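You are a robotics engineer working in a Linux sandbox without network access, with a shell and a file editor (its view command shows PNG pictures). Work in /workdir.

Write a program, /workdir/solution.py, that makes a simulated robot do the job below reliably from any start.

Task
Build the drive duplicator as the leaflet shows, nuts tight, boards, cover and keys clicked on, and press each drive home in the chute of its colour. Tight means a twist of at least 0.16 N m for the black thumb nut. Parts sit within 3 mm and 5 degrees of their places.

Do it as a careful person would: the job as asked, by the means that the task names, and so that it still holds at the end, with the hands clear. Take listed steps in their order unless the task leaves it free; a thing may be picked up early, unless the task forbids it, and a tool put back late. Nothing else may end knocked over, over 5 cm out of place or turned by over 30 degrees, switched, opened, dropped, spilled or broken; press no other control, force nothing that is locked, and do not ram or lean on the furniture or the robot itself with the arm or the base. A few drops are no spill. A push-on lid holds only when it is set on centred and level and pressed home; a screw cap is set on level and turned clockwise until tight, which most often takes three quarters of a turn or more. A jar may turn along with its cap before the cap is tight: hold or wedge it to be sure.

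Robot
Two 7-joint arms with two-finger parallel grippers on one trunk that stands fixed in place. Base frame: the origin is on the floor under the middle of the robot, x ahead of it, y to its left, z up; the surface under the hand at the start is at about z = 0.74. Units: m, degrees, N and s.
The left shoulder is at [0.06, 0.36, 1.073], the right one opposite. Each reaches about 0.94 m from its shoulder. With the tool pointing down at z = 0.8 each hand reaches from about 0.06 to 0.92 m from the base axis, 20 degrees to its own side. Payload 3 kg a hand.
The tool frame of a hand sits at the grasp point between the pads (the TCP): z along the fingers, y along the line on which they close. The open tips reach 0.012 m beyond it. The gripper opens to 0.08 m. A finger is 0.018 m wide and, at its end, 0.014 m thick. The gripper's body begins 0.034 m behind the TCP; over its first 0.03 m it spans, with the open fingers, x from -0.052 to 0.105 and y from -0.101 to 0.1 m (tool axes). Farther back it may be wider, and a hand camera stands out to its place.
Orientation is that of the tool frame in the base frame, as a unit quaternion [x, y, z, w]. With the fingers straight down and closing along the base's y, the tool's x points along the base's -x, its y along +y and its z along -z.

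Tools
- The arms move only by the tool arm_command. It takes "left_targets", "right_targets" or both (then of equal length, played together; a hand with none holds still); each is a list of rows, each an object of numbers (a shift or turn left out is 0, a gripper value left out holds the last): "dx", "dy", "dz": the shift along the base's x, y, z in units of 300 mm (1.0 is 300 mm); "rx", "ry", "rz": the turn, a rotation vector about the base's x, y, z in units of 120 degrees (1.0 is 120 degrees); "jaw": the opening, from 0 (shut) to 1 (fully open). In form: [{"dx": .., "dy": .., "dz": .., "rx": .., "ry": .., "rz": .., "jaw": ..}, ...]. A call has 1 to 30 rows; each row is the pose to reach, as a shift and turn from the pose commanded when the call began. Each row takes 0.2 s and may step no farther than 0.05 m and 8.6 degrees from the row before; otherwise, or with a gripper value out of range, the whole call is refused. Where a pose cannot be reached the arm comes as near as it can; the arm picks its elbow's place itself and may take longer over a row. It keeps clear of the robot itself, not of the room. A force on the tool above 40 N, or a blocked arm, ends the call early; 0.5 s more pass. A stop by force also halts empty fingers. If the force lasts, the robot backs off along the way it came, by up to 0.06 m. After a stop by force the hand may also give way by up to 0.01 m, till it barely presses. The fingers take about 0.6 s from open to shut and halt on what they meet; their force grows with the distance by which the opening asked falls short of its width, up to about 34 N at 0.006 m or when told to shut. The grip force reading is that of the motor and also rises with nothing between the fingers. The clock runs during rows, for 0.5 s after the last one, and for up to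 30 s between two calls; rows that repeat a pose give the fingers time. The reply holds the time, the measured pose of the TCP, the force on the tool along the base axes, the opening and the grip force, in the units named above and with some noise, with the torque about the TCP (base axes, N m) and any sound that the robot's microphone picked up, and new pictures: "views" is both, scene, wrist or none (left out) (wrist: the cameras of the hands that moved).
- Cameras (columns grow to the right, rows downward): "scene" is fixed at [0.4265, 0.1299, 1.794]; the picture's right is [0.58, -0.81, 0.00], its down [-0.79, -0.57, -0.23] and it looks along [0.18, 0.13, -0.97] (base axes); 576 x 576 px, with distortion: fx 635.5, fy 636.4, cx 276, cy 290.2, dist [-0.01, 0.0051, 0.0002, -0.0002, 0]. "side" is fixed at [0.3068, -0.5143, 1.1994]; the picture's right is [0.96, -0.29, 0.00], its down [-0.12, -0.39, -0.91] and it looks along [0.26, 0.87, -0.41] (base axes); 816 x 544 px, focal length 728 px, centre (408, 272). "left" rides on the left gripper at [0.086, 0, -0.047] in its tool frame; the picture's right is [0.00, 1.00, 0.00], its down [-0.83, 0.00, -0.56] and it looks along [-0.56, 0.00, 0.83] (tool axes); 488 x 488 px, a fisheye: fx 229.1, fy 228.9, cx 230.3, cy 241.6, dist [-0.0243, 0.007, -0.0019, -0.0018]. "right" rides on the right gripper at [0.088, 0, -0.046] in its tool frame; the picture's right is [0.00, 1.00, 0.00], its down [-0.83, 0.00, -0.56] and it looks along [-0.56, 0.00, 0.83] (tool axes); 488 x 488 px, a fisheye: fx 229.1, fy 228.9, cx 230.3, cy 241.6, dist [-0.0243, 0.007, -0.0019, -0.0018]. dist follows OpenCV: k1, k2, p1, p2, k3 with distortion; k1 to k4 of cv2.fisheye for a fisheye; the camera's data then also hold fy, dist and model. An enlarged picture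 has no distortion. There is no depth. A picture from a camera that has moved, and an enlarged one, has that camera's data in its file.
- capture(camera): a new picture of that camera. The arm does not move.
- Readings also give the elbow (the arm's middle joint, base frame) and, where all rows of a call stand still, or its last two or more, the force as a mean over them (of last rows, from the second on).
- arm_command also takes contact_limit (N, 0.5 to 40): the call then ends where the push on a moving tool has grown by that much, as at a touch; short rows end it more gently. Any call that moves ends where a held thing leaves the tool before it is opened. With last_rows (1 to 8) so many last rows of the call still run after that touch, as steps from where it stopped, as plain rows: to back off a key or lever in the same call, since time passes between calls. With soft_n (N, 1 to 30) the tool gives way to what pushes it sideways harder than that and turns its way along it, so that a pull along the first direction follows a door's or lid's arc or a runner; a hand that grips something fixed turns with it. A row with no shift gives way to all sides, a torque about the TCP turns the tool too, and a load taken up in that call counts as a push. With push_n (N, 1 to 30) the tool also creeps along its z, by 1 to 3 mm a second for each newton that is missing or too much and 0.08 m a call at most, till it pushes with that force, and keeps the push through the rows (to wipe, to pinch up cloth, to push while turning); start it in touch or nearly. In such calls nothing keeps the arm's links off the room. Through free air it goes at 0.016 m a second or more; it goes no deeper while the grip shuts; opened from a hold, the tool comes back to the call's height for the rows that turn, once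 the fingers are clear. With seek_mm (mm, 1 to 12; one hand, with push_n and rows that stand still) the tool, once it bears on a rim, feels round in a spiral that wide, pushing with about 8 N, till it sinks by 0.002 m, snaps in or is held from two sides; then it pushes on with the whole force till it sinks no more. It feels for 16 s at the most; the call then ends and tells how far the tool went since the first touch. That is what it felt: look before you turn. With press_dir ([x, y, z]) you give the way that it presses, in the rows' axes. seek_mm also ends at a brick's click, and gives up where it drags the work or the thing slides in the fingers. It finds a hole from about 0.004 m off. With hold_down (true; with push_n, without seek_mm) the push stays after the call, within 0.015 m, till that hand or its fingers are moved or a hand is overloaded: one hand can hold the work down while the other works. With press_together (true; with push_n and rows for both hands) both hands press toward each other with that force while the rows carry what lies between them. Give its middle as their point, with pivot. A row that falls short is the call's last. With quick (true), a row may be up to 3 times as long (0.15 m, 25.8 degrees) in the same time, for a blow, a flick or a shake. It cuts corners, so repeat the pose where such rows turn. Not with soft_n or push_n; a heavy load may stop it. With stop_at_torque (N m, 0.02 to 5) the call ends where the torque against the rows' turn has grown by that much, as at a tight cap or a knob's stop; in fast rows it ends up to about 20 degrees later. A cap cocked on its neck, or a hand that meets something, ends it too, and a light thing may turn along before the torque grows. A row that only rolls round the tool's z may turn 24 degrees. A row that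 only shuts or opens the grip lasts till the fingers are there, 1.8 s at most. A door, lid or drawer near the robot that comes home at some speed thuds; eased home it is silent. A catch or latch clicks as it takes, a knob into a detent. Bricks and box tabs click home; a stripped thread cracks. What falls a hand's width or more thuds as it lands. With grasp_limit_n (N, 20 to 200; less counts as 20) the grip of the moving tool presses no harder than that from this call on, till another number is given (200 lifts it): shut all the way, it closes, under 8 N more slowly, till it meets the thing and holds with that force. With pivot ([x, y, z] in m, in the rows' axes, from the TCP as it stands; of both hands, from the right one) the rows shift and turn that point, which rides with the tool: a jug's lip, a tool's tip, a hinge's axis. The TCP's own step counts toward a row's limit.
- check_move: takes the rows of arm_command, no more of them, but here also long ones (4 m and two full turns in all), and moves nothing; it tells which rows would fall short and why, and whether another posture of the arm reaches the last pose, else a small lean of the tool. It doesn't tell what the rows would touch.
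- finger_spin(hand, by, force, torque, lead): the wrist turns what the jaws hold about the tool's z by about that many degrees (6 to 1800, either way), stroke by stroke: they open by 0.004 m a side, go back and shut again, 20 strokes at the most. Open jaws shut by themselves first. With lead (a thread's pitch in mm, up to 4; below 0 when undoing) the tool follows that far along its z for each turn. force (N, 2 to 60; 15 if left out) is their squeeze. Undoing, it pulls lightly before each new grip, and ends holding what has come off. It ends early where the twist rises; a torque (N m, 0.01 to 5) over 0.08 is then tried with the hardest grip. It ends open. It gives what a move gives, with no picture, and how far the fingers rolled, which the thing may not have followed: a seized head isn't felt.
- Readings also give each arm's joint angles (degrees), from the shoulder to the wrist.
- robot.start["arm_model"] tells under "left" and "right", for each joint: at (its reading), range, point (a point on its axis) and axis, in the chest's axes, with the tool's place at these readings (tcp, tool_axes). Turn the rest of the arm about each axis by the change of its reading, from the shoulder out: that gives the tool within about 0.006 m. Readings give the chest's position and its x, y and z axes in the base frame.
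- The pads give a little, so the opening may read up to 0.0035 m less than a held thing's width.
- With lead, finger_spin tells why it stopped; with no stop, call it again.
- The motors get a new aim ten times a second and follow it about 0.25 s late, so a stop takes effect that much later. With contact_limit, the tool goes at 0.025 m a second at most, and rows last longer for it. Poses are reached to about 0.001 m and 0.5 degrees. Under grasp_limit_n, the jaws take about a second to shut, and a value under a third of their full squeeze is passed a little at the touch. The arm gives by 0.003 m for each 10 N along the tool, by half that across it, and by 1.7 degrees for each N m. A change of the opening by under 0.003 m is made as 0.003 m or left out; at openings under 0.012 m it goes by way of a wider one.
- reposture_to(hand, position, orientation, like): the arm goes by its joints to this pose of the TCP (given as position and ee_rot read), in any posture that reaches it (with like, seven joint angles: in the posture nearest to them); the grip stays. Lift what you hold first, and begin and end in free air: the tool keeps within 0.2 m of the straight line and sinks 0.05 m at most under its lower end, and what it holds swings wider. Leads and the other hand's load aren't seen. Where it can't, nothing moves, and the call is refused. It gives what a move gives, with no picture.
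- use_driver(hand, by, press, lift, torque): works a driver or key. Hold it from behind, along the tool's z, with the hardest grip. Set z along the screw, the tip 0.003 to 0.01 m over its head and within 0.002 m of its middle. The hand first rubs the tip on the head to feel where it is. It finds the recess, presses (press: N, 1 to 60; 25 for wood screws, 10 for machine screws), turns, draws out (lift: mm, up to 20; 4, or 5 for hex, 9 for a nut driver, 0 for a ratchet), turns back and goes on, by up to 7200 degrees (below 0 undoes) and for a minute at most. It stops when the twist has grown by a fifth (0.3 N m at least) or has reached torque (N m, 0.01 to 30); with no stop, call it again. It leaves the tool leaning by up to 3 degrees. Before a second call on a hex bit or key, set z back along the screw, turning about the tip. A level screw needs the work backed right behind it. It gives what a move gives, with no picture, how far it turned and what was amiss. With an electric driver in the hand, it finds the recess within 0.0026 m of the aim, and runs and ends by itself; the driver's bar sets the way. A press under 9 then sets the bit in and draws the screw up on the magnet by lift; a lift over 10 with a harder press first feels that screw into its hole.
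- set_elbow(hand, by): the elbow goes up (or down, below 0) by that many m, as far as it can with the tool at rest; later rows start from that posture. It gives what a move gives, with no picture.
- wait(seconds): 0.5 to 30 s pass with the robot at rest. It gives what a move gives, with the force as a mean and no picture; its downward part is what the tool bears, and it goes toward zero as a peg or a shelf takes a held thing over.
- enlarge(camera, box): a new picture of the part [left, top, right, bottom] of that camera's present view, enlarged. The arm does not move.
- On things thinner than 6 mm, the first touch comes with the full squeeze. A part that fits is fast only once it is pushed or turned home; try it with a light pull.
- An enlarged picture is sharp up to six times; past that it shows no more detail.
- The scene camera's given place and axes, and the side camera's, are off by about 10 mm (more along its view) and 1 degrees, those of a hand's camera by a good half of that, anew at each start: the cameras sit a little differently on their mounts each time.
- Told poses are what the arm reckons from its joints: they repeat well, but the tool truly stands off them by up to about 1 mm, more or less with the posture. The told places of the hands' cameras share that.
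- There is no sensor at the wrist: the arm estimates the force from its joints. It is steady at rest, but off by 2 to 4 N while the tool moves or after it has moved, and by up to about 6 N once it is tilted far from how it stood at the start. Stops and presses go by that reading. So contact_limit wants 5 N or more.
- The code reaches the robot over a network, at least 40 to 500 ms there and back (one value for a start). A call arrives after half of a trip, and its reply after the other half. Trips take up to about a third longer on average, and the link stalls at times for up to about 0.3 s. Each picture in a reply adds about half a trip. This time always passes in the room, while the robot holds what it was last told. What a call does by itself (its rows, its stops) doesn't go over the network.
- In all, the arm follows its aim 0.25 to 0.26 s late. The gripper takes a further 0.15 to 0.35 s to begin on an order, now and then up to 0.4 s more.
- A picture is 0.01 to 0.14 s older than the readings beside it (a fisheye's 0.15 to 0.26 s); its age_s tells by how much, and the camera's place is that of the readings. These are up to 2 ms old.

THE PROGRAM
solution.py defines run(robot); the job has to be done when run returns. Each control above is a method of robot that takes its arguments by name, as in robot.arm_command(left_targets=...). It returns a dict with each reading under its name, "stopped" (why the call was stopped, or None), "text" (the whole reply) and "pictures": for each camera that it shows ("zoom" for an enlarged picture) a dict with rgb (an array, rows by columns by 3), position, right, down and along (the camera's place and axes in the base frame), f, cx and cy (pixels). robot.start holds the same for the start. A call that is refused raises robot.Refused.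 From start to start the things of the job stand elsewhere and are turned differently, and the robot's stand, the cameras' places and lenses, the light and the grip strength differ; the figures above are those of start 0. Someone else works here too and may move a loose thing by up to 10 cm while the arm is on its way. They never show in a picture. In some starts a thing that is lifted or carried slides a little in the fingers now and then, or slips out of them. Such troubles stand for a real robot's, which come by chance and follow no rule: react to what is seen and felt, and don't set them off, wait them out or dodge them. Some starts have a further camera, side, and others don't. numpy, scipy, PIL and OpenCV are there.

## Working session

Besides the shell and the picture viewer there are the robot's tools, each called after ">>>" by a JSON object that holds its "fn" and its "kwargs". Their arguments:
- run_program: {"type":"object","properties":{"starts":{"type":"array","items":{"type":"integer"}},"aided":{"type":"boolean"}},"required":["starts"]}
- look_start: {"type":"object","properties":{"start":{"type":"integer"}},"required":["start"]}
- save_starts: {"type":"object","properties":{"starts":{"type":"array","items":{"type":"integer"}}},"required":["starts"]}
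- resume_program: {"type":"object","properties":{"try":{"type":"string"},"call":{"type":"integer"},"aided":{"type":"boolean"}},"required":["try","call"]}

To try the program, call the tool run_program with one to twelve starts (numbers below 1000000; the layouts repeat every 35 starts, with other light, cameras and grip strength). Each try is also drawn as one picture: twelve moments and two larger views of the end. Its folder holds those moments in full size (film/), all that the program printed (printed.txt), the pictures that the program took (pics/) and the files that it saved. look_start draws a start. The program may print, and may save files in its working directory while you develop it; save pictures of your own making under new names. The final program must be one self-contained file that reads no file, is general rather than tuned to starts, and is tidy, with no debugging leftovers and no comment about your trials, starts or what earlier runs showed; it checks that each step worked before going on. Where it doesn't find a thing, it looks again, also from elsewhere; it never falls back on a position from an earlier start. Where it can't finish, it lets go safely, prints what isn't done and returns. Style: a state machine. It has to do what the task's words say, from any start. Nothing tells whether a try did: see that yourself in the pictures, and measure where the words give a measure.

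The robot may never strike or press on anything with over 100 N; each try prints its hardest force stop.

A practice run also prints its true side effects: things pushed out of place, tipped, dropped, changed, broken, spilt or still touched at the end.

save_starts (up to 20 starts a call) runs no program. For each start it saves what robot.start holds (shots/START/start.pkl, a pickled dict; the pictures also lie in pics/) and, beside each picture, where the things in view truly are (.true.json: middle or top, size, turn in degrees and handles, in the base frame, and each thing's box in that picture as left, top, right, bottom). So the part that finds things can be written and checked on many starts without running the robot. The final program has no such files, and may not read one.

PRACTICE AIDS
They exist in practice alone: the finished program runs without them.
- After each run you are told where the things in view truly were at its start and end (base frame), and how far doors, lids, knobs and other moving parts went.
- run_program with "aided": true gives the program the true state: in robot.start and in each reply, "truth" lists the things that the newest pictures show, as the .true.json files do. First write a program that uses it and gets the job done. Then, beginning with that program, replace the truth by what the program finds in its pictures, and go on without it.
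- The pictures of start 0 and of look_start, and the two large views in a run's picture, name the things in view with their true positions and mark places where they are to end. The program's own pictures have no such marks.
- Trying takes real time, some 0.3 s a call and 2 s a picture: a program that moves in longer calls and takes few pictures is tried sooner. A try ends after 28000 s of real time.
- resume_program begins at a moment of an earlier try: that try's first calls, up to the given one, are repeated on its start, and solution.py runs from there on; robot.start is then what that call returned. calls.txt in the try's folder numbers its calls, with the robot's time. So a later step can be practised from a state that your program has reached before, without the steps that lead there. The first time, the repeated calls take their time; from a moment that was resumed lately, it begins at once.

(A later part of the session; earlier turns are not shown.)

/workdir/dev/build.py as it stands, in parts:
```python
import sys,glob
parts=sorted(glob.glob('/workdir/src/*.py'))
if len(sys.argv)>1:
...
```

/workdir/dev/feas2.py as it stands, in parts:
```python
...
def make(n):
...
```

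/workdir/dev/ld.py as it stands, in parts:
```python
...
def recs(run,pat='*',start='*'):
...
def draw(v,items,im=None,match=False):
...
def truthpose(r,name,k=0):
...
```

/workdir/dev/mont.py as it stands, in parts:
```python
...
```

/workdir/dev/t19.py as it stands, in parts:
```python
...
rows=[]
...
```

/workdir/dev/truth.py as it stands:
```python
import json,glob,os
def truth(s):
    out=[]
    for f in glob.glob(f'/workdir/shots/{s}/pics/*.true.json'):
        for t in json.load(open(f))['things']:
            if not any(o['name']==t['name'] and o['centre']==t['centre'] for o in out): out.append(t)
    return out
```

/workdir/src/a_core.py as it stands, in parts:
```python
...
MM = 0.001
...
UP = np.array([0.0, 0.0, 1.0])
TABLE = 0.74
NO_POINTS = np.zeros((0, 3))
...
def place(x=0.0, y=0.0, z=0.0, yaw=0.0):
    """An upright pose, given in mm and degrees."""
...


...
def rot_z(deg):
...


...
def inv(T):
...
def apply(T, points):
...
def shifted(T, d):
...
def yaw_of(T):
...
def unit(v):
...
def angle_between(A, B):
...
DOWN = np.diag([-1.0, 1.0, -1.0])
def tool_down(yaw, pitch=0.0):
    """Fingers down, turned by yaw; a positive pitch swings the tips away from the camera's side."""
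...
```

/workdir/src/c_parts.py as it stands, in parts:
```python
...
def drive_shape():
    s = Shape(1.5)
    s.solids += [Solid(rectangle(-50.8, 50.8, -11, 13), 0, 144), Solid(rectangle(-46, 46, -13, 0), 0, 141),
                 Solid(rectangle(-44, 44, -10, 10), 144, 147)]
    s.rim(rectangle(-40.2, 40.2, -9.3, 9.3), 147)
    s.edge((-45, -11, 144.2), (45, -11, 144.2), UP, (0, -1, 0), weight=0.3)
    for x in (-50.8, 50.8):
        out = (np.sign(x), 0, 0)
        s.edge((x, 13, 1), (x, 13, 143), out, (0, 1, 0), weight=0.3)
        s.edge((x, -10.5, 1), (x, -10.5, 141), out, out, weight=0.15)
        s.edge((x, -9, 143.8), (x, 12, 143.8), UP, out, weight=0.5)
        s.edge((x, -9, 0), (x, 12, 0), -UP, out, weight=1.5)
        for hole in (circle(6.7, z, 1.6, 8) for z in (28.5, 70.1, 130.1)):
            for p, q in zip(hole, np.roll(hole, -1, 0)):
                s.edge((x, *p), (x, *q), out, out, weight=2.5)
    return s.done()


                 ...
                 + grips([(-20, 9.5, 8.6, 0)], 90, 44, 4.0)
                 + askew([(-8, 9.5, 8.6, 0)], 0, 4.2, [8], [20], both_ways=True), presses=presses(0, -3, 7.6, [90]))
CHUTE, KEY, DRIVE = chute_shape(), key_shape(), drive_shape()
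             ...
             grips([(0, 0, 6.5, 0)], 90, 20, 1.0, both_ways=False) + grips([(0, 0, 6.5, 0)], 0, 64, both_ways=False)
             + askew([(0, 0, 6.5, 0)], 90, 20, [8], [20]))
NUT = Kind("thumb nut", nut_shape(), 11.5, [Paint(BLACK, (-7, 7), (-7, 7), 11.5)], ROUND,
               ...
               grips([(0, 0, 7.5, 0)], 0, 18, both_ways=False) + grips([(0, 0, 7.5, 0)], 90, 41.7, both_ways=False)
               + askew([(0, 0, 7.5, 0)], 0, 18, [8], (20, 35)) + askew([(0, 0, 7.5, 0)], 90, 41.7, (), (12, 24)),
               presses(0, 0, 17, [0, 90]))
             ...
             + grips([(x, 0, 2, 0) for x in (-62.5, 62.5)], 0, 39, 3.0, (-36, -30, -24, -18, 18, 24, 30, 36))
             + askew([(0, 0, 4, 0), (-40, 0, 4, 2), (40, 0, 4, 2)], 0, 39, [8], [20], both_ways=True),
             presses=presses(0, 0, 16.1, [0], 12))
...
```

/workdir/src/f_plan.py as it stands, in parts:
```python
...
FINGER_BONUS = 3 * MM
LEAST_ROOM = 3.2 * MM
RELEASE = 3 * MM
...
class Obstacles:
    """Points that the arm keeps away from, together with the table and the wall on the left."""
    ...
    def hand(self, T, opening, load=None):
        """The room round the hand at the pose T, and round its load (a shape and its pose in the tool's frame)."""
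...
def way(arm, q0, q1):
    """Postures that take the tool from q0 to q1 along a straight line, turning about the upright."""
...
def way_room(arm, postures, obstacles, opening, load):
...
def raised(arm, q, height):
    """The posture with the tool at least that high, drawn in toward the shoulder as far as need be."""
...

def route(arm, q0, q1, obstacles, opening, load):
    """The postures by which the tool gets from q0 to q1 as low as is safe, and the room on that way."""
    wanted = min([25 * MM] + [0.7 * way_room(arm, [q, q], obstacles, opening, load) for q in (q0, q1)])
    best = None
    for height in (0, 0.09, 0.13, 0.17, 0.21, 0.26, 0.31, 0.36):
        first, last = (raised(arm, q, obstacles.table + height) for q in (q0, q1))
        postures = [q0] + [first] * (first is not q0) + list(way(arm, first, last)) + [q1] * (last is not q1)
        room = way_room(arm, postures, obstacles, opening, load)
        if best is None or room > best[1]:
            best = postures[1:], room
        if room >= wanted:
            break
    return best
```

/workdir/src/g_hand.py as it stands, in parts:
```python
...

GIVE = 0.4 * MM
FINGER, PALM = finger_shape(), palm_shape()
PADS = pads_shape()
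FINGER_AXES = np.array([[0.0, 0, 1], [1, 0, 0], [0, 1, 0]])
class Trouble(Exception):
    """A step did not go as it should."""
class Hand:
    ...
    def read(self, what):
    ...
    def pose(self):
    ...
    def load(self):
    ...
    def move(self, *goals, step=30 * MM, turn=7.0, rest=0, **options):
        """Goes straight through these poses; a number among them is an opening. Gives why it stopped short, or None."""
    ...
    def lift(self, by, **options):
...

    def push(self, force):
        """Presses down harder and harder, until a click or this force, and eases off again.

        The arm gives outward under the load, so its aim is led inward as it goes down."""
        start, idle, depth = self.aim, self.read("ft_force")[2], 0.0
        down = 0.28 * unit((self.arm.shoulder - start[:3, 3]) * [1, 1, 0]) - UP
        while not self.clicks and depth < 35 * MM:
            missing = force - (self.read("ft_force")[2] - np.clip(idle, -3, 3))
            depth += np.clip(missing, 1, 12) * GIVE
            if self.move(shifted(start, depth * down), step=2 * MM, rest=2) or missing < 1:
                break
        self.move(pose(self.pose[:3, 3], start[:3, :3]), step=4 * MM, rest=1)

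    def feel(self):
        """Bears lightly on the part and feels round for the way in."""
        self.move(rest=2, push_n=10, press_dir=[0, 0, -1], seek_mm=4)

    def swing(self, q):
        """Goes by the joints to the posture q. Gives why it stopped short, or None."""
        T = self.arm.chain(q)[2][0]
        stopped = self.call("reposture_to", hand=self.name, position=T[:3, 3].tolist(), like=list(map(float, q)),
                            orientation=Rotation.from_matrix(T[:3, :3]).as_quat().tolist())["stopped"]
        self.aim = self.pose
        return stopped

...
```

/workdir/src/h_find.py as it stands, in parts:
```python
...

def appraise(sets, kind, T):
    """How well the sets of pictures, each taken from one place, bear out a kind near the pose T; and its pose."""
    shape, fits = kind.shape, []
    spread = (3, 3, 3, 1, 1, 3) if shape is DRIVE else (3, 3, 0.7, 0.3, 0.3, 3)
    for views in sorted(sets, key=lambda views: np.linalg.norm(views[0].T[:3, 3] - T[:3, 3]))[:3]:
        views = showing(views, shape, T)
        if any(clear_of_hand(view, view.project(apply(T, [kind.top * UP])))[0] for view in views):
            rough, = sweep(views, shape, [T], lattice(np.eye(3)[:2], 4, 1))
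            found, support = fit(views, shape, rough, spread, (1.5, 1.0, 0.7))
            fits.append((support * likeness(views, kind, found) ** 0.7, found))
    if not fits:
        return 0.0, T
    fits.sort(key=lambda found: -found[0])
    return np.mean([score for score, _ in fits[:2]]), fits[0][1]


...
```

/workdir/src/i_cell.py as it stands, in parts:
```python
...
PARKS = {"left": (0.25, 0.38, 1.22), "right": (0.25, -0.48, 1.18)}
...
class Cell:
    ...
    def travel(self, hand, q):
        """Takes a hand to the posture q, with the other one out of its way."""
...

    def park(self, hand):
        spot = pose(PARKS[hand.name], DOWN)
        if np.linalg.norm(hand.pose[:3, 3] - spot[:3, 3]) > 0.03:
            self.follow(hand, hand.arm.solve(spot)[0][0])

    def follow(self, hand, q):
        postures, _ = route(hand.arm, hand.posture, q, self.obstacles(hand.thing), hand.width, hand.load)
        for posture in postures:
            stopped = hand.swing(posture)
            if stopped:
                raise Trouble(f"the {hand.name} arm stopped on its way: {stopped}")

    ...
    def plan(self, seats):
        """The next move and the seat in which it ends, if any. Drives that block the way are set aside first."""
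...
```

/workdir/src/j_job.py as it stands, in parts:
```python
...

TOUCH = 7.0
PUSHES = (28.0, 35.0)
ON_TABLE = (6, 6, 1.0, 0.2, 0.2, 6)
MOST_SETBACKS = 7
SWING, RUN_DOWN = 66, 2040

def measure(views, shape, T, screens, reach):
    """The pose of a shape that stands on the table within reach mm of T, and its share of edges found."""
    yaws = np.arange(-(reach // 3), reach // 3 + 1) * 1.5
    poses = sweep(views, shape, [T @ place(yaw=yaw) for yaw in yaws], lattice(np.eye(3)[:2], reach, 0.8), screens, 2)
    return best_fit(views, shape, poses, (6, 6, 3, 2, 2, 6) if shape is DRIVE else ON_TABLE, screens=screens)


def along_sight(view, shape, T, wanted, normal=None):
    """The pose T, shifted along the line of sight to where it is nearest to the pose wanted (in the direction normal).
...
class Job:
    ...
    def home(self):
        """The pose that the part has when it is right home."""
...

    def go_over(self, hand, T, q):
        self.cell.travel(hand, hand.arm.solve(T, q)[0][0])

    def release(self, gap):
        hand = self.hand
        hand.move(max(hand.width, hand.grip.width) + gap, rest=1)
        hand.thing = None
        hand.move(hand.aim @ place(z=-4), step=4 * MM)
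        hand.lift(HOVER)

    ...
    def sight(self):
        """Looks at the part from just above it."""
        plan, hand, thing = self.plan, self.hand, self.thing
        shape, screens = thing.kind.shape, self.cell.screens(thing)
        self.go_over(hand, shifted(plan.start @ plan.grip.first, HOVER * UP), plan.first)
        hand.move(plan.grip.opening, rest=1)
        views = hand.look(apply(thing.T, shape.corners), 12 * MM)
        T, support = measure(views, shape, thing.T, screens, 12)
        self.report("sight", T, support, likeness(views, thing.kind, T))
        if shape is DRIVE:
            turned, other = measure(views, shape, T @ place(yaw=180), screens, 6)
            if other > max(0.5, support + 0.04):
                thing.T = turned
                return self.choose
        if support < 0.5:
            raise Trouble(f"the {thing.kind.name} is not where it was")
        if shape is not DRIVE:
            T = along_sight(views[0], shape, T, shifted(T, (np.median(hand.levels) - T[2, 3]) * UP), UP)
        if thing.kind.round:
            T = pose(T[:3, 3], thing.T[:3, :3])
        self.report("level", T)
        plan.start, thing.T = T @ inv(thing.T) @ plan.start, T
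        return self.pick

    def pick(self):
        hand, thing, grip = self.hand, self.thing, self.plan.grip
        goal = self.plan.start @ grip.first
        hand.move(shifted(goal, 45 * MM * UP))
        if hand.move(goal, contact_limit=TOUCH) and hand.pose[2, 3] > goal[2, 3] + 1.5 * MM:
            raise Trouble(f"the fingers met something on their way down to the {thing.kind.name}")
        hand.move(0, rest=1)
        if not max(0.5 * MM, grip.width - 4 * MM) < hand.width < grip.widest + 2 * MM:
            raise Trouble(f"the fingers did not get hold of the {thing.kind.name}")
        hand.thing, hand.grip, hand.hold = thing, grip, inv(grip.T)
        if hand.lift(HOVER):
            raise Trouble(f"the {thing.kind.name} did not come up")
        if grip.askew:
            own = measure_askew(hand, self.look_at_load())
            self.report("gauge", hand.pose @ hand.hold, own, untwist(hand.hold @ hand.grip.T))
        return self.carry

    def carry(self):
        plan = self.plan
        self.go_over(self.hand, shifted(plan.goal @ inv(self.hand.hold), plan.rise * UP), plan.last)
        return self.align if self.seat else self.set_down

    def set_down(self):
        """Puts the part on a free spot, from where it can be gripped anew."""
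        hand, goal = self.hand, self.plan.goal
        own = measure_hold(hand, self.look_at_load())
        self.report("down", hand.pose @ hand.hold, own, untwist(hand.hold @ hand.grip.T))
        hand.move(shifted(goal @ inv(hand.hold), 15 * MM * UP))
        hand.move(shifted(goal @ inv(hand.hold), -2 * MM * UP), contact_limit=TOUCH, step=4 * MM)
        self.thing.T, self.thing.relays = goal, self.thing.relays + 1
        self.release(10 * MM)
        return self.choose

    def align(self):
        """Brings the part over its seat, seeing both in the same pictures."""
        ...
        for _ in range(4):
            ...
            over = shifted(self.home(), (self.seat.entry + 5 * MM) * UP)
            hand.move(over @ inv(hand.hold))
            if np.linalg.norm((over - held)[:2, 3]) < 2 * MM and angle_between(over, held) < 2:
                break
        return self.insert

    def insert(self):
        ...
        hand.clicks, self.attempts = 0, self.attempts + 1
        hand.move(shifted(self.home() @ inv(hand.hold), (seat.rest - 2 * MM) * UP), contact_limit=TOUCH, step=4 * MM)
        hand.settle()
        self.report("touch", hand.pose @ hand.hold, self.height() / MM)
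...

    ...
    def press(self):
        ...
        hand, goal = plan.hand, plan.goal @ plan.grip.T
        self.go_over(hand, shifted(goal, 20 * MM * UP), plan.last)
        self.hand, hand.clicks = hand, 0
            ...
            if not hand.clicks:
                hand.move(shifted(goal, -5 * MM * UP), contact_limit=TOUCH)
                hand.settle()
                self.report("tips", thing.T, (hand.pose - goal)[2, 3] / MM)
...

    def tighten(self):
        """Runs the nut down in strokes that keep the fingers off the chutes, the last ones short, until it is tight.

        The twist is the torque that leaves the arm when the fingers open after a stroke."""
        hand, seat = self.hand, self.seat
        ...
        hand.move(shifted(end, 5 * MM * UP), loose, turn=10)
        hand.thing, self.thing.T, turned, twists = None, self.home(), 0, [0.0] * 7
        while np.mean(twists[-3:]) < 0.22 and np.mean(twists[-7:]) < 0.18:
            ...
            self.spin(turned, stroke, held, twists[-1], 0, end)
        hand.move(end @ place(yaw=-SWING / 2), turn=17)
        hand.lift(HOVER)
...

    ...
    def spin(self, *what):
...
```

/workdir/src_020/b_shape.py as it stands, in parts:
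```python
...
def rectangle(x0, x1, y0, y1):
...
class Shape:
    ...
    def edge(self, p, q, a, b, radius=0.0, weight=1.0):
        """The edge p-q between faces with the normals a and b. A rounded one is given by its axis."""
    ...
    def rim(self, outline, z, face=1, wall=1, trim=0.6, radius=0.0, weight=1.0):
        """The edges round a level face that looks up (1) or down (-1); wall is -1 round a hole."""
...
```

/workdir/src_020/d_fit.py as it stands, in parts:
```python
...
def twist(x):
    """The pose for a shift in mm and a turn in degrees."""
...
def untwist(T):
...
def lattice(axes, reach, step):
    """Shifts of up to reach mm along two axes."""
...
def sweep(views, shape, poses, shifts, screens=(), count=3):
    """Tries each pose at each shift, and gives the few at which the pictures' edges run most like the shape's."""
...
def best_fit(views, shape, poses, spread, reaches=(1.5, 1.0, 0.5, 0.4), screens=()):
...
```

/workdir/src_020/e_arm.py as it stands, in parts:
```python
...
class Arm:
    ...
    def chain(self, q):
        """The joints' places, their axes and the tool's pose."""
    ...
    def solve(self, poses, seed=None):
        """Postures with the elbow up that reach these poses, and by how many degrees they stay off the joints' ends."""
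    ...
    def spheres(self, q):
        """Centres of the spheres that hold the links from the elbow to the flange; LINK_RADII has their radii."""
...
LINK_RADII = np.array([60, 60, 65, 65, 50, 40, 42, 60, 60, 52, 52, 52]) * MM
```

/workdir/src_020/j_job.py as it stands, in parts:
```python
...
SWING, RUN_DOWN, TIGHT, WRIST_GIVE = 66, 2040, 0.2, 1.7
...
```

```bash
cd /workdir && grep -n -E "^ *(99[6-9]|100[0-3])[ :.]" runs/022_start11/calls.txt | cut -c1-260; grep -n -E "^ *(39[89]|40[0-3])[ :.]" runs/022_start15/calls.txt | cut -c1-260;  sed -n '/#998 /,/#1004 /p' runs/022_start11/log.txt | sed -E "s/ +/ /g" | cut -c1-330; python3 - <<'E'
exec(open('/workdir/dev/ld.py').read())
for r in recs(22,'inspect',12):
    if 200<r['n']<230: print(r['n'],r['cam'],r['tool'][:3,3]*1000)
E
```

```text
996:996 1351.2 s wait
997:997 1353.5 s reposture_to
998:998 1355.4 s reposture_to
999:999 1356.5 s wait
1000:1000 1357.7 s wait
1001:1001 1359.7 s reposture_to
1002:1002 1361.3 s arm_command
1003:1003 1362.5 s wait
398:398 510.3 s arm_command
399:399 514.0 s reposture_to
400:400 515.3 s wait
401:401 516.6 s wait
402:402 519.6 s reposture_to
403:403 521.8 s reposture_to
 #998 1355.4 l repo [ 328. 158. 1127.6] F [ 0.1 -0.9 -0.3] w0.0 g31 the left forearm leant on something, up to 20 N | stopped (left hand): the arm was blocked; the commanded pose is now the measured one STOP: stopped (left hand): the arm was blocked; the commanded pose is now the measured one
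!! TROUBLE in recover : the left arm stopped on its way: stopped (left hand): the arm was blocked; the commanded pose is now the measured one
!! after recover: [('source drive', [391, -106, 813], 46.0, 0)] missing []
 #1001 1359.7 l repo [ 481. 137.2 1065.3] F [-0.8 0.6 0.3] w0.0 g30 
 #1002 1361.3 l arm_ [ 480.7 137.1 1065.3] F [-0.6 0.6 0.5] w79.6 g0 
 #1014 1365.9 l repo [ 379.5 57. 1065.9] F [ 0. -0.7 -1.3] w79.6 g0 
 #1026 1371.0 l repo [ 447.4 209.7 1065.8] F [ 0.4 -0.9 -1.5] w79.6 g0 
 #1027 1373.1 l repo [ 514.6 360. 1065.7] F [ 0.1 -2.4 -0.9] w79.6 g0 
 #1039 1379.3 l repo [ 681.3 178.7 1065.7] F [-0.4 0.4 -1.3] w79.6 g0 
 #1051 1386.8 l repo [ 719.9 357.9 1065.6] F [-0.2 -2. 0.7] w79.6 g0 
 #1063 1392.7 l repo [ 484.9 368.8 1142.8] F [ 0.3 -1.1 -0.9] w79.6 g0 
 #1064 1395.1 l repo [ 249.3 380.8 1220.2] F [ 0.9 -0.6 0.3] w79.6 g0 
 #1065 1397.4 r repo [ 374.7 -244.3 1122.8] F [ 0.8 -0.2 1.3] w36.0 g0 
 #1066 1399.5 r repo [ 498.7 -9.1 1066.9] F [-0.3 1. 0.8] w36.0 g0 
 #1067 1401.0 r arm_ [ 499.6 -8.9 1066.8] F [0.1 1.2 0.8] w79.6 g0 
 #1079 1408.7 r repo [ 699.4 78.1 1067. ] F [1.2 0.3 1.1] w79.6 g0 
 #1091 1413.9 r repo [ 676.1 -159.8 1067. ] F [0.3 0.1 2.5] w79.6 g0 
!! after recover: [('source drive', [391, -106, 813], 46.0, 0)] missing []
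== teal drive -> teal drive left cost 3.32 w 26.00 at [ -2. 0. 139.] z [ 0.17 -0. -0.98] askew 0 call 1102 pic 407 t 1535
 #1103 1433.7 r repo [ 462.7 -320.4 1123.5] F [0.5 1.3 0.9] w79.6 g0 
 #1104 1435.6 r repo [ 249.6 -480.2 1180.2] F [1.3 0.1 0.8] w79.6 g0 
 #1105 1438.2 l repo [ 322.4 139.8 1079.5] F [-0.3 -1.7 1.1] w79.6 g0 
 #1106 1440.4 l repo [ 394.3 -102.6 939.2] F [-1.2 -0.6 1.2] w79.6 g0 
 #1107 1442.0 l arm_ [ 394.4 -102.2 939.6] F [-1.1 -0.6 1.1] w36.4 g0 
 sight 0.69 0.54 true-est [ 2.3 1.2 -6.6] y-179.3 foot0.0
== teal drive -> teal drive left cost 3.04 w 26.00 at [ 2. 0. 139.] z [-0.17 0. -0.98] askew 0 call 1108 pic 408 t 1546
 #1109 1443.4 l repo [ 390.7 -106. 941.2] F [-0.9 0.3 -0.3] w36.4 g0 
 #1110 1444.4 l arm_ [ 390.7 -105.9 941.1] F [-0.8 0.1 -0.5] w36.4 g0 
 sight 0.67 0.50 true-est [ 4.1 0.6 -9.6] y0.6 foot0.0
 level true-est [ 4.1 0.6 -9.6] y0.6 foot0.0 inB [ 235.2 -255.5 0. ] y141.0
 #1112 1445.7 l arm_ [ 389.7 -107.5 933.6] F [-1.6 -1.1 -0.2] w36.4 g0 
 #1113 1448.1 l arm_ {'contact_limit': 7.0} [ 389.8 -107.6 889.5] F [ 0.2 -1.1 1.4] w36.4 g0 
 #1114 1449.3 l arm_ [ 390. -106.8 888.9] F [ 1.3 -0.4 1.3] w26.0 g40 
 #1115 1450.3 l arm_ [ 389.9 -107.1 943.6] F [-0.7 -2.5 -7. ] w26.0 g39 
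 #1116 1452.0 l repo [ 389.2 -106. 1099.7] F [ 1.1 -1.2 -6.5] w26.0 g39 
 #1117 1454.9 l repo [ 551.8 -4.7 1099.9] F [-1.3 -2.1 -6.5] w26.0 g39 
 #1118 1457.7 l repo [ 714.1 97.8 1100.1] F [-1.3 -0.9 -5.6] w26.0 g39 
 #1119 1459.0 l repo [714.1 98.2 952.2] F [ 0.7 -1.9 -5.5] w26.0 g40 
 align 0.71 0.70 [ 1.17 -0.44 0. 0.34 2.25 0.4 ] true-est [ -1.6 -3. -12.1] y1.1 foot61.0 base true-est [ 0.2 1.9 -1.8] y-0.1 foot0.0
 #1125 1463.9 l arm_ [714.3 98.6 951. ] F [ 0.7 -1.3 -1.6] w26.0 g39 
 align 0.71 0.72 [ 0.92 -0.1 0.22 0.5 2.75 -0.08] true-est [ -1.4 -2.7 -10.7] y0.5 foot61.0 base true-est [ 0.2 1.8 -0.5] y-0.1 foot0.0
 #1131 1468.8 l arm_ [715.2 99.5 950.6] F [-2.4 4.5 8. ] w26.0 g39 
 align 0.76 0.69 [ 2. -0.58 -0.12 0.86 5.46 0.39] true-est [ -0.8 -6.4 -10.9] y0.7 foot61.0 base true-est [0.4 1.5 0.1] y-0.0 foot0.0
 #1137 1473.9 l arm_ [712.9 93.9 939.2] F [-0.8 0.1 -5.4] w26.0 g39 
 align 0.70 0.75 [ 2.82 -0.49 1.45 0.55 17.39 -0.09] true-est [ -0.6 -13.6 -14.1] y0.2 foot50.0 base true-est [0.7 2. 0.1] y0.1 foot0.0
 #1143 1479.5 l arm_ [714.6 94.7 948.7] F [-2.2 2.5 -6.8] w26.0 g39 
 #1144 1481.8 l arm_ {'contact_limit': 7.0} [715. 95.5 922.2] F [-0.3 1.8 -6.9] w26.0 g39 STOP: stopped in row 9 (left hand): the force on the tool changed by as much as was asked; the c
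 touch 16.97 true-est [ -0.2 -2.1 -11.2] y-0.1 foot30.0 inB [ 3.7 49.5 30. ] y0.0
 #1146 1483.9 l arm_ [715.5 94.4 953.3] F [-0.8 -1.1 -6.6] w26.0 g39 
 align 0.70 0.75 [ 0.19 -0.8 1.69 0.77 19.5 0.46] true-est [ -0.3 -0.7 -11.5] y0.4 foot61.0 base true-est [-0.3 1.6 -1.5] y-0.0 foot0.0
 #1152 1489.0 l arm_ [715.4 98.3 950.3] F [-1.3 -1.3 -5. ] w26.0 g39 
 #1153 1492.2 l arm_ {'contact_limit': 7.0} [715.2 99.1 910.8] F [-1.3 -1.2 -5.8] w26.0 g39 STOP: stopped in row 12 (left hand): the force on the tool changed by as much as was asked; the 
 touch 3.91 true-est [ 0.4 -1.6 -10.8] y0.9 foot19.0 inB [ 1.7 49.3 19. ] y1.0
 #1155 1494.8 l arm_ [715.6 98.9 910.3] F [-1.1 -1.7 -1. ] w30.0 g0 
 #1156 1495.8 l arm_ [715.4 98.9 913.8] F [-1.1 -0.5 -2.1] w30.0 g0 
 #1157 1497.6 l arm_ [715.2 97.7 969.2] F [ 0. -0.7 0.2] w30.0 g0 
 #1158 1501.4 l repo [715.3 99.8 944.2] F [ 1. -0.9 -0.1] w30.0 g0 
 #1159 1502.8 l arm_ [715.3 99.8 944.3] F [ 1. -0.9 -0.2] w0.0 g30 
 #1160 1504.4 l arm_ {'contact_limit': 7.0} [715. 99. 921.] F [ 0.3 -0.7 1.3] w0.0 g30 
 tips -4.18 true-est [-0.2 1.2 0.1] y-0.0 foot20.0 inB [ 0.7 49.2 20. ] y0.0
 #1162 1507.1 l arm_ [714.9 98.7 920.1] F [ 0.9 -0.3 6.9] w0.0 g30 
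 #1163 1508.7 l arm_ [714.8 99.1 920. ] F [ 0.3 -1.2 14.7] w0.0 g30 
 #1164 1510.3 l arm_ [714.4 99.4 918.9] F [ 2.1 -1.2 20.7] w0.0 g30 heard: snap
 #1165 1512.0 l arm_ [714.7 99. 919.9] F [-0.4 -0.7 0.5] w0.0 g30 
 press -4.98 true-est [-0.2 2.2 -0.9] y-0.0 foot19.0 inB [-0.3 49.2 19. ] y0.0
 #1166 1512.8 l arm_ [715.3 99.3 933.1] F [-0.1 -1.1 -1.1] w0.0 g30 
 #1167 1513.8 l arm_ [715.3 99. 989.3] F [ 1.1 -1.4 0.2] w0.0 g30 
 #1168 1515.0 l arm_ [715.1 99.4 988.2] F [ 0.8 -1.2 0.4] w40.0 g0 
 inspect 0.85 [-0.42 1.56 -0.27 0.54 -0.37 -0.22] true-est [-0.7 1.2 -0.8] y0.3 foot19.0 inB [-0.3 49.2 19. ] y0.0
 #1172 1519.5 l repo [ 482.7 239.7 1104.4] F [ 0.2 -1.9 0.8] w40.0 g0 
 #1173 1521.6 l repo [ 249.9 380.1 1220.3] F [-0.4 -1.2 -0.7] w40.0 g0 
204 right [566.985  36.499 828.992]
205 right [567.087  36.497 828.996]
206 right [566.987  36.501 828.996]
```

```bash
cd /workdir && ls runs/022_start11/film; python3 - <<'E'
import pickle,numpy as np
o=[]
for n in range(35):
    s=pickle.load(open(f'/workdir/shots/{n}/start.pkl','rb'))
    if 'side' in s['pictures']: o.append((n,np.round(s['pictures']['side']['position'],2).tolist()))
print(o[:9],len(o))
for n in (11,15):
    s=pickle.load(open(f'/workdir/shots/{n}/start.pkl','rb')); print(n,s['pictures']['scene']['position'],s['chest position'],list(s['pictures']))
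E
python3 - <<'E'
import cv2,glob,numpy as np
f=sorted(glob.glob('/workdir/runs/022_start11/film/*')); ims=[cv2.imread(x) for x in f[-3:]]; print([i.shape for i in ims])
cv2.imwrite('/workdir/v/a.png',np.hstack([cv2.resize(i,(int(i.shape[1]*400/i.shape[0]),400)) for i in ims[-2:]]))
E
```

```text
00_0s.png
01_46s.png
02_83s.png
03_142s.png
04_239s.png
05_375s.png
06_520s.png
07_755s.png
08_886s.png
09_1090s.png
10_1276s.png
11_1522s.png
[(0, [0.31, -0.51, 1.2]), (1, [-0.01, -0.76, 1.19]), (2, [0.12, -0.69, 1.14]), (3, [0.43, -0.62, 1.08]), (4, [0.2, -0.7, 1.09]), (5, [0.13, -0.63, 1.16]), (6, [0.26, -0.62, 1.25]), (7, [0.21, -0.62, 1.22]), (8, [0.39, -0.59, 1.2])] 35
11 [0.7549 0.1103 1.7674] [0.0001, -0.0, 1.0728] ['scene', 'right', 'left', 'side']
15 [0.4234 0.3306 1.7521] [-0.0, -0.0, 1.0729] ['scene', 'right', 'left', 'side']
[(400, 640, 3), (400, 640, 3), (400, 640, 3)]
```

View /workdir/v/a.png

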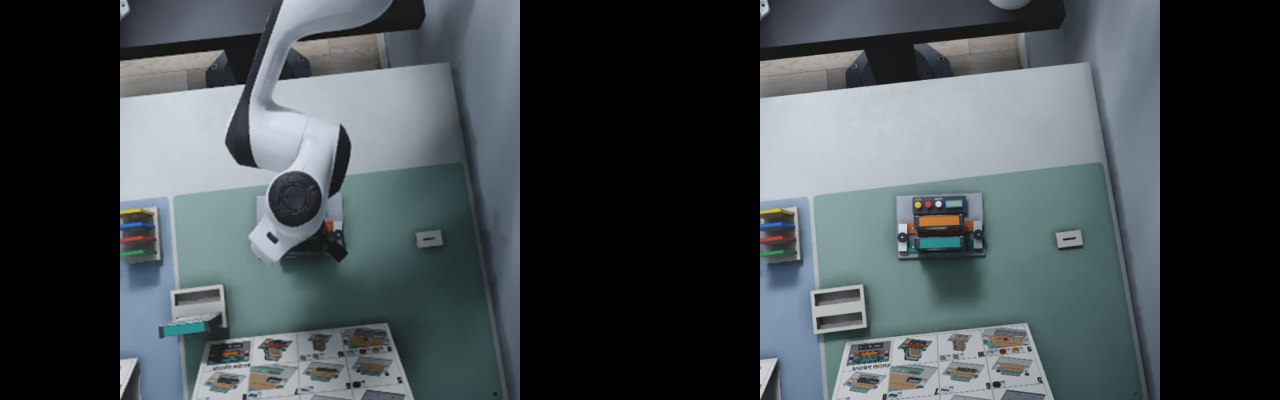

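```bash
cd /workdir && cat > dev/t3.py <<'E'
import sys; sys.argv=['x','0']
exec(open('/workdir/dev/feas2.py').read().split("if __name__")[0])
for n,p,stop in ((11,(0.394,-0.104,1.022),(0.328,0.158,1.1276)),(15,(0.3715,0.061,0.82),(0.3137,0.2175,1.0178))):
    cell=make(n); h=cell.hands[0]; print(n,'wall',cell.wall)
    q1=h.arm.solve(pose(PARKS['left'],DOWN))[0][0]
    for yaw in (-150,-120,-60,0,46,60):
        q0=h.arm.solve(pose(p,tool_down(yaw)))[0][0]
        ps,room=route(h.arm,q0,q1,Obstacles(NO_POINTS,TABLE,cell.wall),0.03,None)
        qs=np.vstack([np.linspace(a,b,20) for a,b in zip([q0]+ps,ps)]); c,T=h.arm.spheres(qs); i=np.argmin(np.linalg.norm(T[:,:3,3]-stop,axis=1))
        print(yaw,'room %.0f'%(room*1e3),len(ps),T[i,:3,3],qs[i].round(0),'ymax',(c[i,:,1]+LINK_RADII)[:4],'elbow',c[i,:2].mean(0))
E
python3 dev/t3.py
```

```text
11 wall 0.544
-150 room -13 2 [0.326 0.153 1.128] [ 38. -41.   0. 147.   0.  73. -33.] ymax [0.546 0.467 0.448 0.401] elbow [-0.053  0.447  1.367]
-120 room -13 2 [0.326 0.153 1.128] [ 38. -41.   0. 147.   0.  73. -19.] ymax [0.546 0.467 0.448 0.401] elbow [-0.053  0.447  1.367]
-60 room -13 2 [0.326 0.153 1.128] [ 38. -41.   0. 147.   0.  73.   9.] ymax [0.546 0.467 0.448 0.401] elbow [-0.053  0.447  1.367]
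0 room -13 2 [0.326 0.153 1.128] [ 38. -41.   0. 147.   0.  73.  38.] ymax [0.546 0.467 0.448 0.401] elbow [-0.053  0.447  1.367]
46 room -13 2 [0.326 0.153 1.128] [ 38. -41.   0. 147.   0.  73.  60.] ymax [0.546 0.467 0.448 0.401] elbow [-0.053  0.447  1.367]
60 room -13 2 [0.326 0.153 1.128] [ 38. -41.   0. 147.   0.  73.  66.] ymax [0.546 0.467 0.448 0.401] elbow [-0.053  0.447  1.367]
   survey off teal drive [-0.381  0.513 -0.688] 180.457812231393
15 wall 0.542
-150 room -15 2 [0.311 0.221 1.02 ] [ 29. -47.   0. 167.   0.  60. -46.] ymax [0.547 0.46  0.453 0.42 ] elbow [-0.093  0.443  1.349]
-120 room -15 2 [0.311 0.221 1.02 ] [ 29. -47.   0. 167.   0.  60. -31.] ymax [0.547 0.46  0.453 0.42 ] elbow [-0.093  0.443  1.349]
-60 room -15 2 [0.311 0.221 1.02 ] [ 29. -47.   0. 167.   0.  60.  -1.] ymax [0.547 0.46  0.453 0.42 ] elbow [-0.093  0.443  1.349]
0 room -15 2 [0.311 0.221 1.02 ] [ 29. -47.   0. 167.   0.  60.  29.] ymax [0.547 0.46  0.453 0.42 ] elbow [-0.093  0.443  1.349]
46 room -15 2 [0.311 0.221 1.02 ] [ 29. -47.   0. 167.   0.  60.  52.] ymax [0.547 0.46  0.453 0.42 ] elbow [-0.093  0.443  1.349]
60 room -15 2 [0.311 0.221 1.02 ] [ 29. -47.   0. 167.   0.  60.  59.] ymax [0.547 0.46  0.453 0.42 ] elbow [-0.093  0.443  1.349]
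```

```bash
cd /workdir
OMP_NUM_THREADS=1 timeout 500 python3 dev/feas2.py 13 2>&1 | tail -9 | cut -c1-250; cat > dev/t4.py <<'E'
exec(open('/workdir/dev/ld.py').read())
r=[r for r in recs(22,'sight',11) if r['n']==408][0]; v=r['v']
T=truthpose(r,'source drive'); ims=[]
for dz in (0,0.01):
    T0=along_sight(v,DRIVE,T,T) ; T0=shifted(T,unit(v.T[:3,3]-apply(T,(0,0,0.147)))*dz)
    X,s=measure([v],DRIVE,T0,(),6); print(s,untwist(inv(T)@X)); ims.append(draw(v,[(DRIVE,X)]))
cv2.imwrite('v/a.png',np.hstack(ims))
E
python3 dev/t4.py
```

```text
    pick clamp bar [0.652 0.548] yaw 49 far [0.621, 1.084] n 98 ok 0
       left links 69 hand -8 [ 0.  7. 21.] w20 [-0.15  0.58 -0.8 ] [('wall', -8), ('clamp bar', 6)]
       left links 63 hand -13 [ 0.  7. 21.] w20 [-0.28  0.52 -0.81] [('wall', -13), ('clamp bar', 7)]
    put clamp bar [0.662 0.063] yaw -87 far [0.672, 0.735] n 214 ok 10
       left links 59 hand 4 [ 2.  0. 20.] w64 [-0.01  0.21 -0.98] [('teal chute', 6), ('orange chute', 6)]
       right links 59 hand 4 [ 2.  0. 20.] w64 [-0.01  0.21 -0.98] [('orange chute', 6), ('teal chute', 6)]
13 base [0.63 0.15] -87 wall 0.60 * connector_board:6 FAIL:right_clamp_bar cover:8
0.7278493963576836 [-1.885 -0.006  0.99  -0.388  0.236 -0.727]
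0.7102227968413058 [-2.048  1.001  3.18  -0.059  0.037 -0.548]
```

View /workdir/v/a.png

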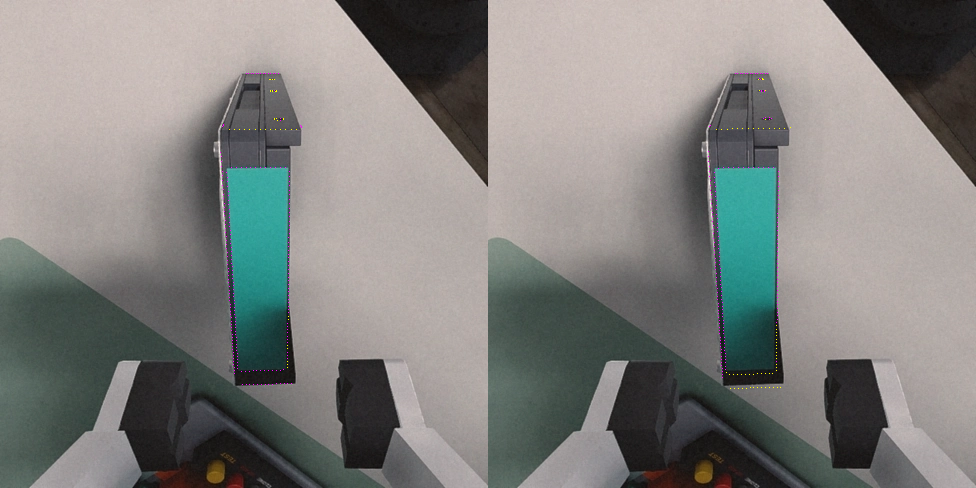

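```bash
cd /workdir && cat > dev/sub.py <<'E'
def sub(f,a,b):
    f='/workdir/src/'+f+'.py'; s=open(f).read(); assert s.count(a)==1,(f,a,s.count(a)); open(f,'w').write(s.replace(a,b))
def between(f,a,b,new):
    f='/workdir/src/'+f+'.py'; s=open(f).read(); assert s.count(a)==1,(f,a,s.count(a)); i=s.index(a); j=s.index(b,i); open(f,'w').write(s[:i]+new+s[j:])
E
python3 - <<'E'
exec(open('/workdir/dev/sub.py').read())
sub('g_hand','''        """Bears lightly on the part and feels round for the way in."""
        self.move(rest=2, push_n=10, press_dir=[0, 0, -1], seek_mm=4)
''','''        """Bears lightly on the part and feels round for the way in. The closing touch takes the push off."""
        self.move(rest=2, push_n=10, press_dir=[0, 0, -1], seek_mm=4)
        self.lift(-8 * MM, step=2 * MM, contact_limit=5)
''')
sub('g_hand','''    def push(self, force):''','''    def descend(self, T):
        """Goes level to above the pose T, and gently down to it. Gives why it stopped short, or None."""
        above = shifted(T, max(0.0, self.aim[2, 3] - T[2, 3]) * UP)
        return self.move(above) or self.move(T, step=4 * MM, contact_limit=TOUCH)

    def push(self, force):''')
sub('g_hand','GIVE = 0.4 * MM\n','GIVE = 0.4 * MM\nTOUCH = 7.0\n')
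sub('j_job','TOUCH = 7.0\n','')
sub('j_job','SWING, RUN_DOWN = 66, 2040','SWING, RUN_DOWN, TIGHT = 66, 32, 0.17')
between('j_job','    def go_over(','    def release(','')
sub('j_job','self.go_over(hand, shifted(plan.start','self.cell.go_over(hand, shifted(plan.start')
sub('j_job','self.go_over(self.hand, shifted(plan.goal','self.cell.go_over(self.hand, shifted(plan.goal')
sub('j_job','self.go_over(hand, shifted(goal, 20','self.cell.go_over(hand, shifted(goal, 20')
sub('i_cell','''    def park(self, hand):''','''    def go_over(self, hand, T, q):
        """Takes a hand to the pose T, in a posture like q, or to as far above it as there is ample room."""
        poses = [shifted(T, rise * MM * UP) for rise in range(0, 70, 10)]
        postures, ends = hand.arm.solve(poses, q)
        obstacles = self.obstacles(hand.thing)
        rooms = [min(AMPLE_ROOM, obstacles.hand(above, hand.width, hand.load)) for above in poses]
        self.travel(hand, postures[np.argmax(np.where(ends > 2, rooms, -1))])

    def park(self, hand):''')
sub('f_plan','LEAST_ROOM = 3.2 * MM','LEAST_ROOM, AMPLE_ROOM = 3.2 * MM, 14 * MM')
sub('i_cell','''        postures, _ = route(hand.arm, hand.posture, q, self.obstacles(hand.thing), hand.width, hand.load)
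''','''        postures = route(hand.arm, hand.posture, q, self.obstacles(hand.thing), hand.width, hand.load)
        if not postures:
            raise Trouble(f"no clear way was found for the {hand.name} arm")
''')
s=open('src/f_plan.py').read(); s=s[:s.index('def route(')]+'''def detour(arm, q0, q1):
    """A posture halfway from q0 to q1 but farther out, which keeps the elbow from swinging behind the shoulder."""
    T = arm.chain((q0 + q1) / 2)[2][0]
    q, ends = arm.solve(shifted(T, 0.15 * unit((T[:3, 3] - arm.shoulder) * [1, 1, 0])), (q0 + q1) / 2)
    return q[0] if ends[0] > 3 else (q0 + q1) / 2


def route(arm, q0, q1, obstacles, opening, load):
    """The postures by which the tool gets from q0 to q1 as low as is safe, or None."""
    tightest = min(way_room(arm, [q, q], obstacles, opening, load) for q in (q0, q1))
    best, most = None, min(0, tightest) - 3 * MM
    for direct in (True, False):
        for height in (0, 0.09, 0.13, 0.17, 0.21, 0.26, 0.31, 0.36):
            first, last = (raised(arm, q, obstacles.table + height) for q in (q0, q1))
            stops = [first, last] if direct else [first, detour(arm, first, last), last]
            postures = [q for a, b in zip(stops, stops[1:]) for q in way(arm, a, b)]
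            postures = [first] * (first is not q0) + postures + [q1] * (last is not q1)
            room = way_room(arm, [q0] + postures, obstacles, opening, load)
            if room >= min(25 * MM, 0.8 * tightest):
                return postures
            if room > most:
                best, most = postures, room
    return best
'''; open('src/f_plan.py','w').write(s)
sub('j_job','''        hand.move(shifted(goal, 45 * MM * UP))
        if hand.move(goal, contact_limit=TOUCH) and''','''        if hand.descend(goal) and''')
sub('j_job','''        hand.move(shifted(goal @ inv(hand.hold), 15 * MM * UP))
        hand.move(shifted(goal @ inv(hand.hold), -2 * MM * UP), contact_limit=TOUCH, step=4 * MM)
''','''        hand.descend(shifted(goal @ inv(hand.hold), -2 * MM * UP))
''')
sub('j_job','''            hand.move(over @ inv(hand.hold))
            if np.linalg.norm((over - held)[:2, 3]) < 2 * MM and angle_between(over, held) < 2:
''','''            if hand.descend(over @ inv(hand.hold)):
                hand.lift(8 * MM)
            elif np.linalg.norm((over - held)[:3, 3] * (1, 1, 0.05)) < 2 * MM and angle_between(over, held) < 2:
''')
sub('j_job','''        hand.move(shifted(self.home() @ inv(hand.hold), (seat.rest - 2 * MM) * UP), contact_limit=TOUCH, step=4 * MM)
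''','''        hand.descend(shifted(self.home() @ inv(hand.hold), (seat.rest - 2 * MM) * UP))
''')
sub('j_job','''                hand.move(shifted(goal, -5 * MM * UP), contact_limit=TOUCH)
''','''                hand.descend(shifted(goal, -8 * MM * UP))
''')
between('j_job','        hand.thing, self.thing.T, turned, twists','        hand.move(end @ place(yaw=-SWING / 2), turn=17)','''        hand.thing, self.thing.T, twists, lag = None, self.home(), [], 0
        for _ in range(RUN_DOWN):
            hand.twist(end, SWING, loose)
        while len(twists) < 4 or np.sum(np.array(twists) > TIGHT) < 2:
            if len(twists) > 20:
                self.setbacks = MOST_SETBACKS
                raise Trouble(f"the {seat.name} did not come tight")
            twists.append(hand.twist(end @ place(yaw=-lag), 36, loose))
            lag = (lag + 7.5 * (twists[-1] < TIGHT)) % 22.5
            self.spin(2112 + 36 * len(twists), 36, 0, twists[-1], 0, end)
''')
sub('j_job','''the last ones short, until it is tight.

        The twist is the torque that leaves the arm when the fingers open after a stroke."""''','''the last ones short, until it is tight.

        On a tight nut the fingers slip from rib to rib, so only some strokes end at the full twist."""''')
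sub('g_hand','''    def swing(self, q):''','''    def twist(self, end, stroke, loose):
        """Grips, turns clockwise by stroke to the pose end, and opens. Gives the torque that then leaves the arm."""
        stopped = self.move(end @ place(yaw=-stroke), 0, end, turn=17, rest=2)
        held = self.read("moment")[2]
        self.move(loose, rest=2)
        return 0.0 if stopped else held - self.read("moment")[2]

    def swing(self, q):''')
# drive depth
sub('c_parts','''    s.rim(rectangle(-40.2, 40.2, -9.3, 9.3), 147)
''','''    s.rim(rectangle(-40.2, 40.2, -9.3, 9.3), 147)
''')
sub('c_parts','''        out = (np.sign(x), 0, 0)
''','''        out = (np.sign(x), 0, 0)
        s.edge((40.2 * out[0], -8.5, 147), (40.2 * out[0], 8.5, 147), UP, out, weight=2)
''')
sub('h_find','''def appraise(sets, kind, T):''','''def grounded(shape, T):
    """The pose T, set upright on the table. A drive may stand a little higher, in its rack."""
    return pose((*T[:2, 3], TABLE + 2 * MM * (shape is DRIVE)), rot_z(yaw_of(T)))


def appraise(sets, kind, T):''')
sub('h_find','''    shape, fits = kind.shape, []
    spread = (3, 3, 3, 1, 1, 3)''','''    shape, fits, T = kind.shape, [], grounded(kind.shape, T)
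    spread = (3, 3, 1.5, 1, 1, 3)''')
sub('j_job','''    poses = sweep(views, shape, [T @ place(yaw=yaw) for yaw in yaws], lattice(np.eye(3)[:2], reach, 0.8), screens, 2)
    return best_fit(views, shape, poses, (6, 6, 3, 2, 2, 6)''','''    poses = [grounded(shape, T) @ place(yaw=yaw) for yaw in yaws]
    poses = sweep(views, shape, poses, lattice(np.eye(3)[:2], reach, 0.8), screens, 2)
    return best_fit(views, shape, poses, (6, 6, 1.5, 2, 2, 6)''')
sub('c_parts','90, 20, [8], [20]))','90, 20, [8], (20, 35, 50)))')
sub('c_parts','0, 18, [8], (20, 35))','0, 18, [8], (20, 35, 50))')
sub('c_parts','0, 4.2, [8], [20], both_ways=True)','0, 4.2, [8], (20, 40), both_ways=True)')
sub('c_parts','0, 39, [8], [20], both_ways=True)','0, 39, [8], (20, 35), both_ways=True)')
E
grep -n "def find_base" -A10 src/j_job.py; sed -i 's/ps,room=route(\(.*\))$/ps=route(\1); room=way_room(h.arm,[q0]+ps,Obstacles(NO_POINTS,TABLE,cell.wall),0.03,None)/' dev/t3.py; python3 dev/t3.py | cut -c1-60 | sed -n '2p;5p;10p;13p'
```

```text
119:    def find_base(self, views, assembly, screens):
120-        """Corrects the base's pose from these pictures. Gives its share of edges found."""
121-        for reach, enough in ((4, 0.6), (15, 0.48)):
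122-            T, support = measure(views, assembly, self.cell.base.T, screens, reach)
123-            if support > enough:
124-                self.cell.move_base(T)
125-                self.hand.levels.append(T[2, 3])
126-                break
127-        return support
128-
129-    # ---- states
-150 room 33 4 [0.403 0.259 1.202] [ 16. -36.   0. 134.   0.
0 room 33 4 [0.403 0.259 1.202] [ 16. -36.   0. 134.   0.  8
-150 room 38 4 [0.409 0.283 1.141] [ 12. -37.   0. 143.   0.
0 room 38 4 [0.409 0.283 1.141] [ 12. -37.   0. 143.   0.  7
```

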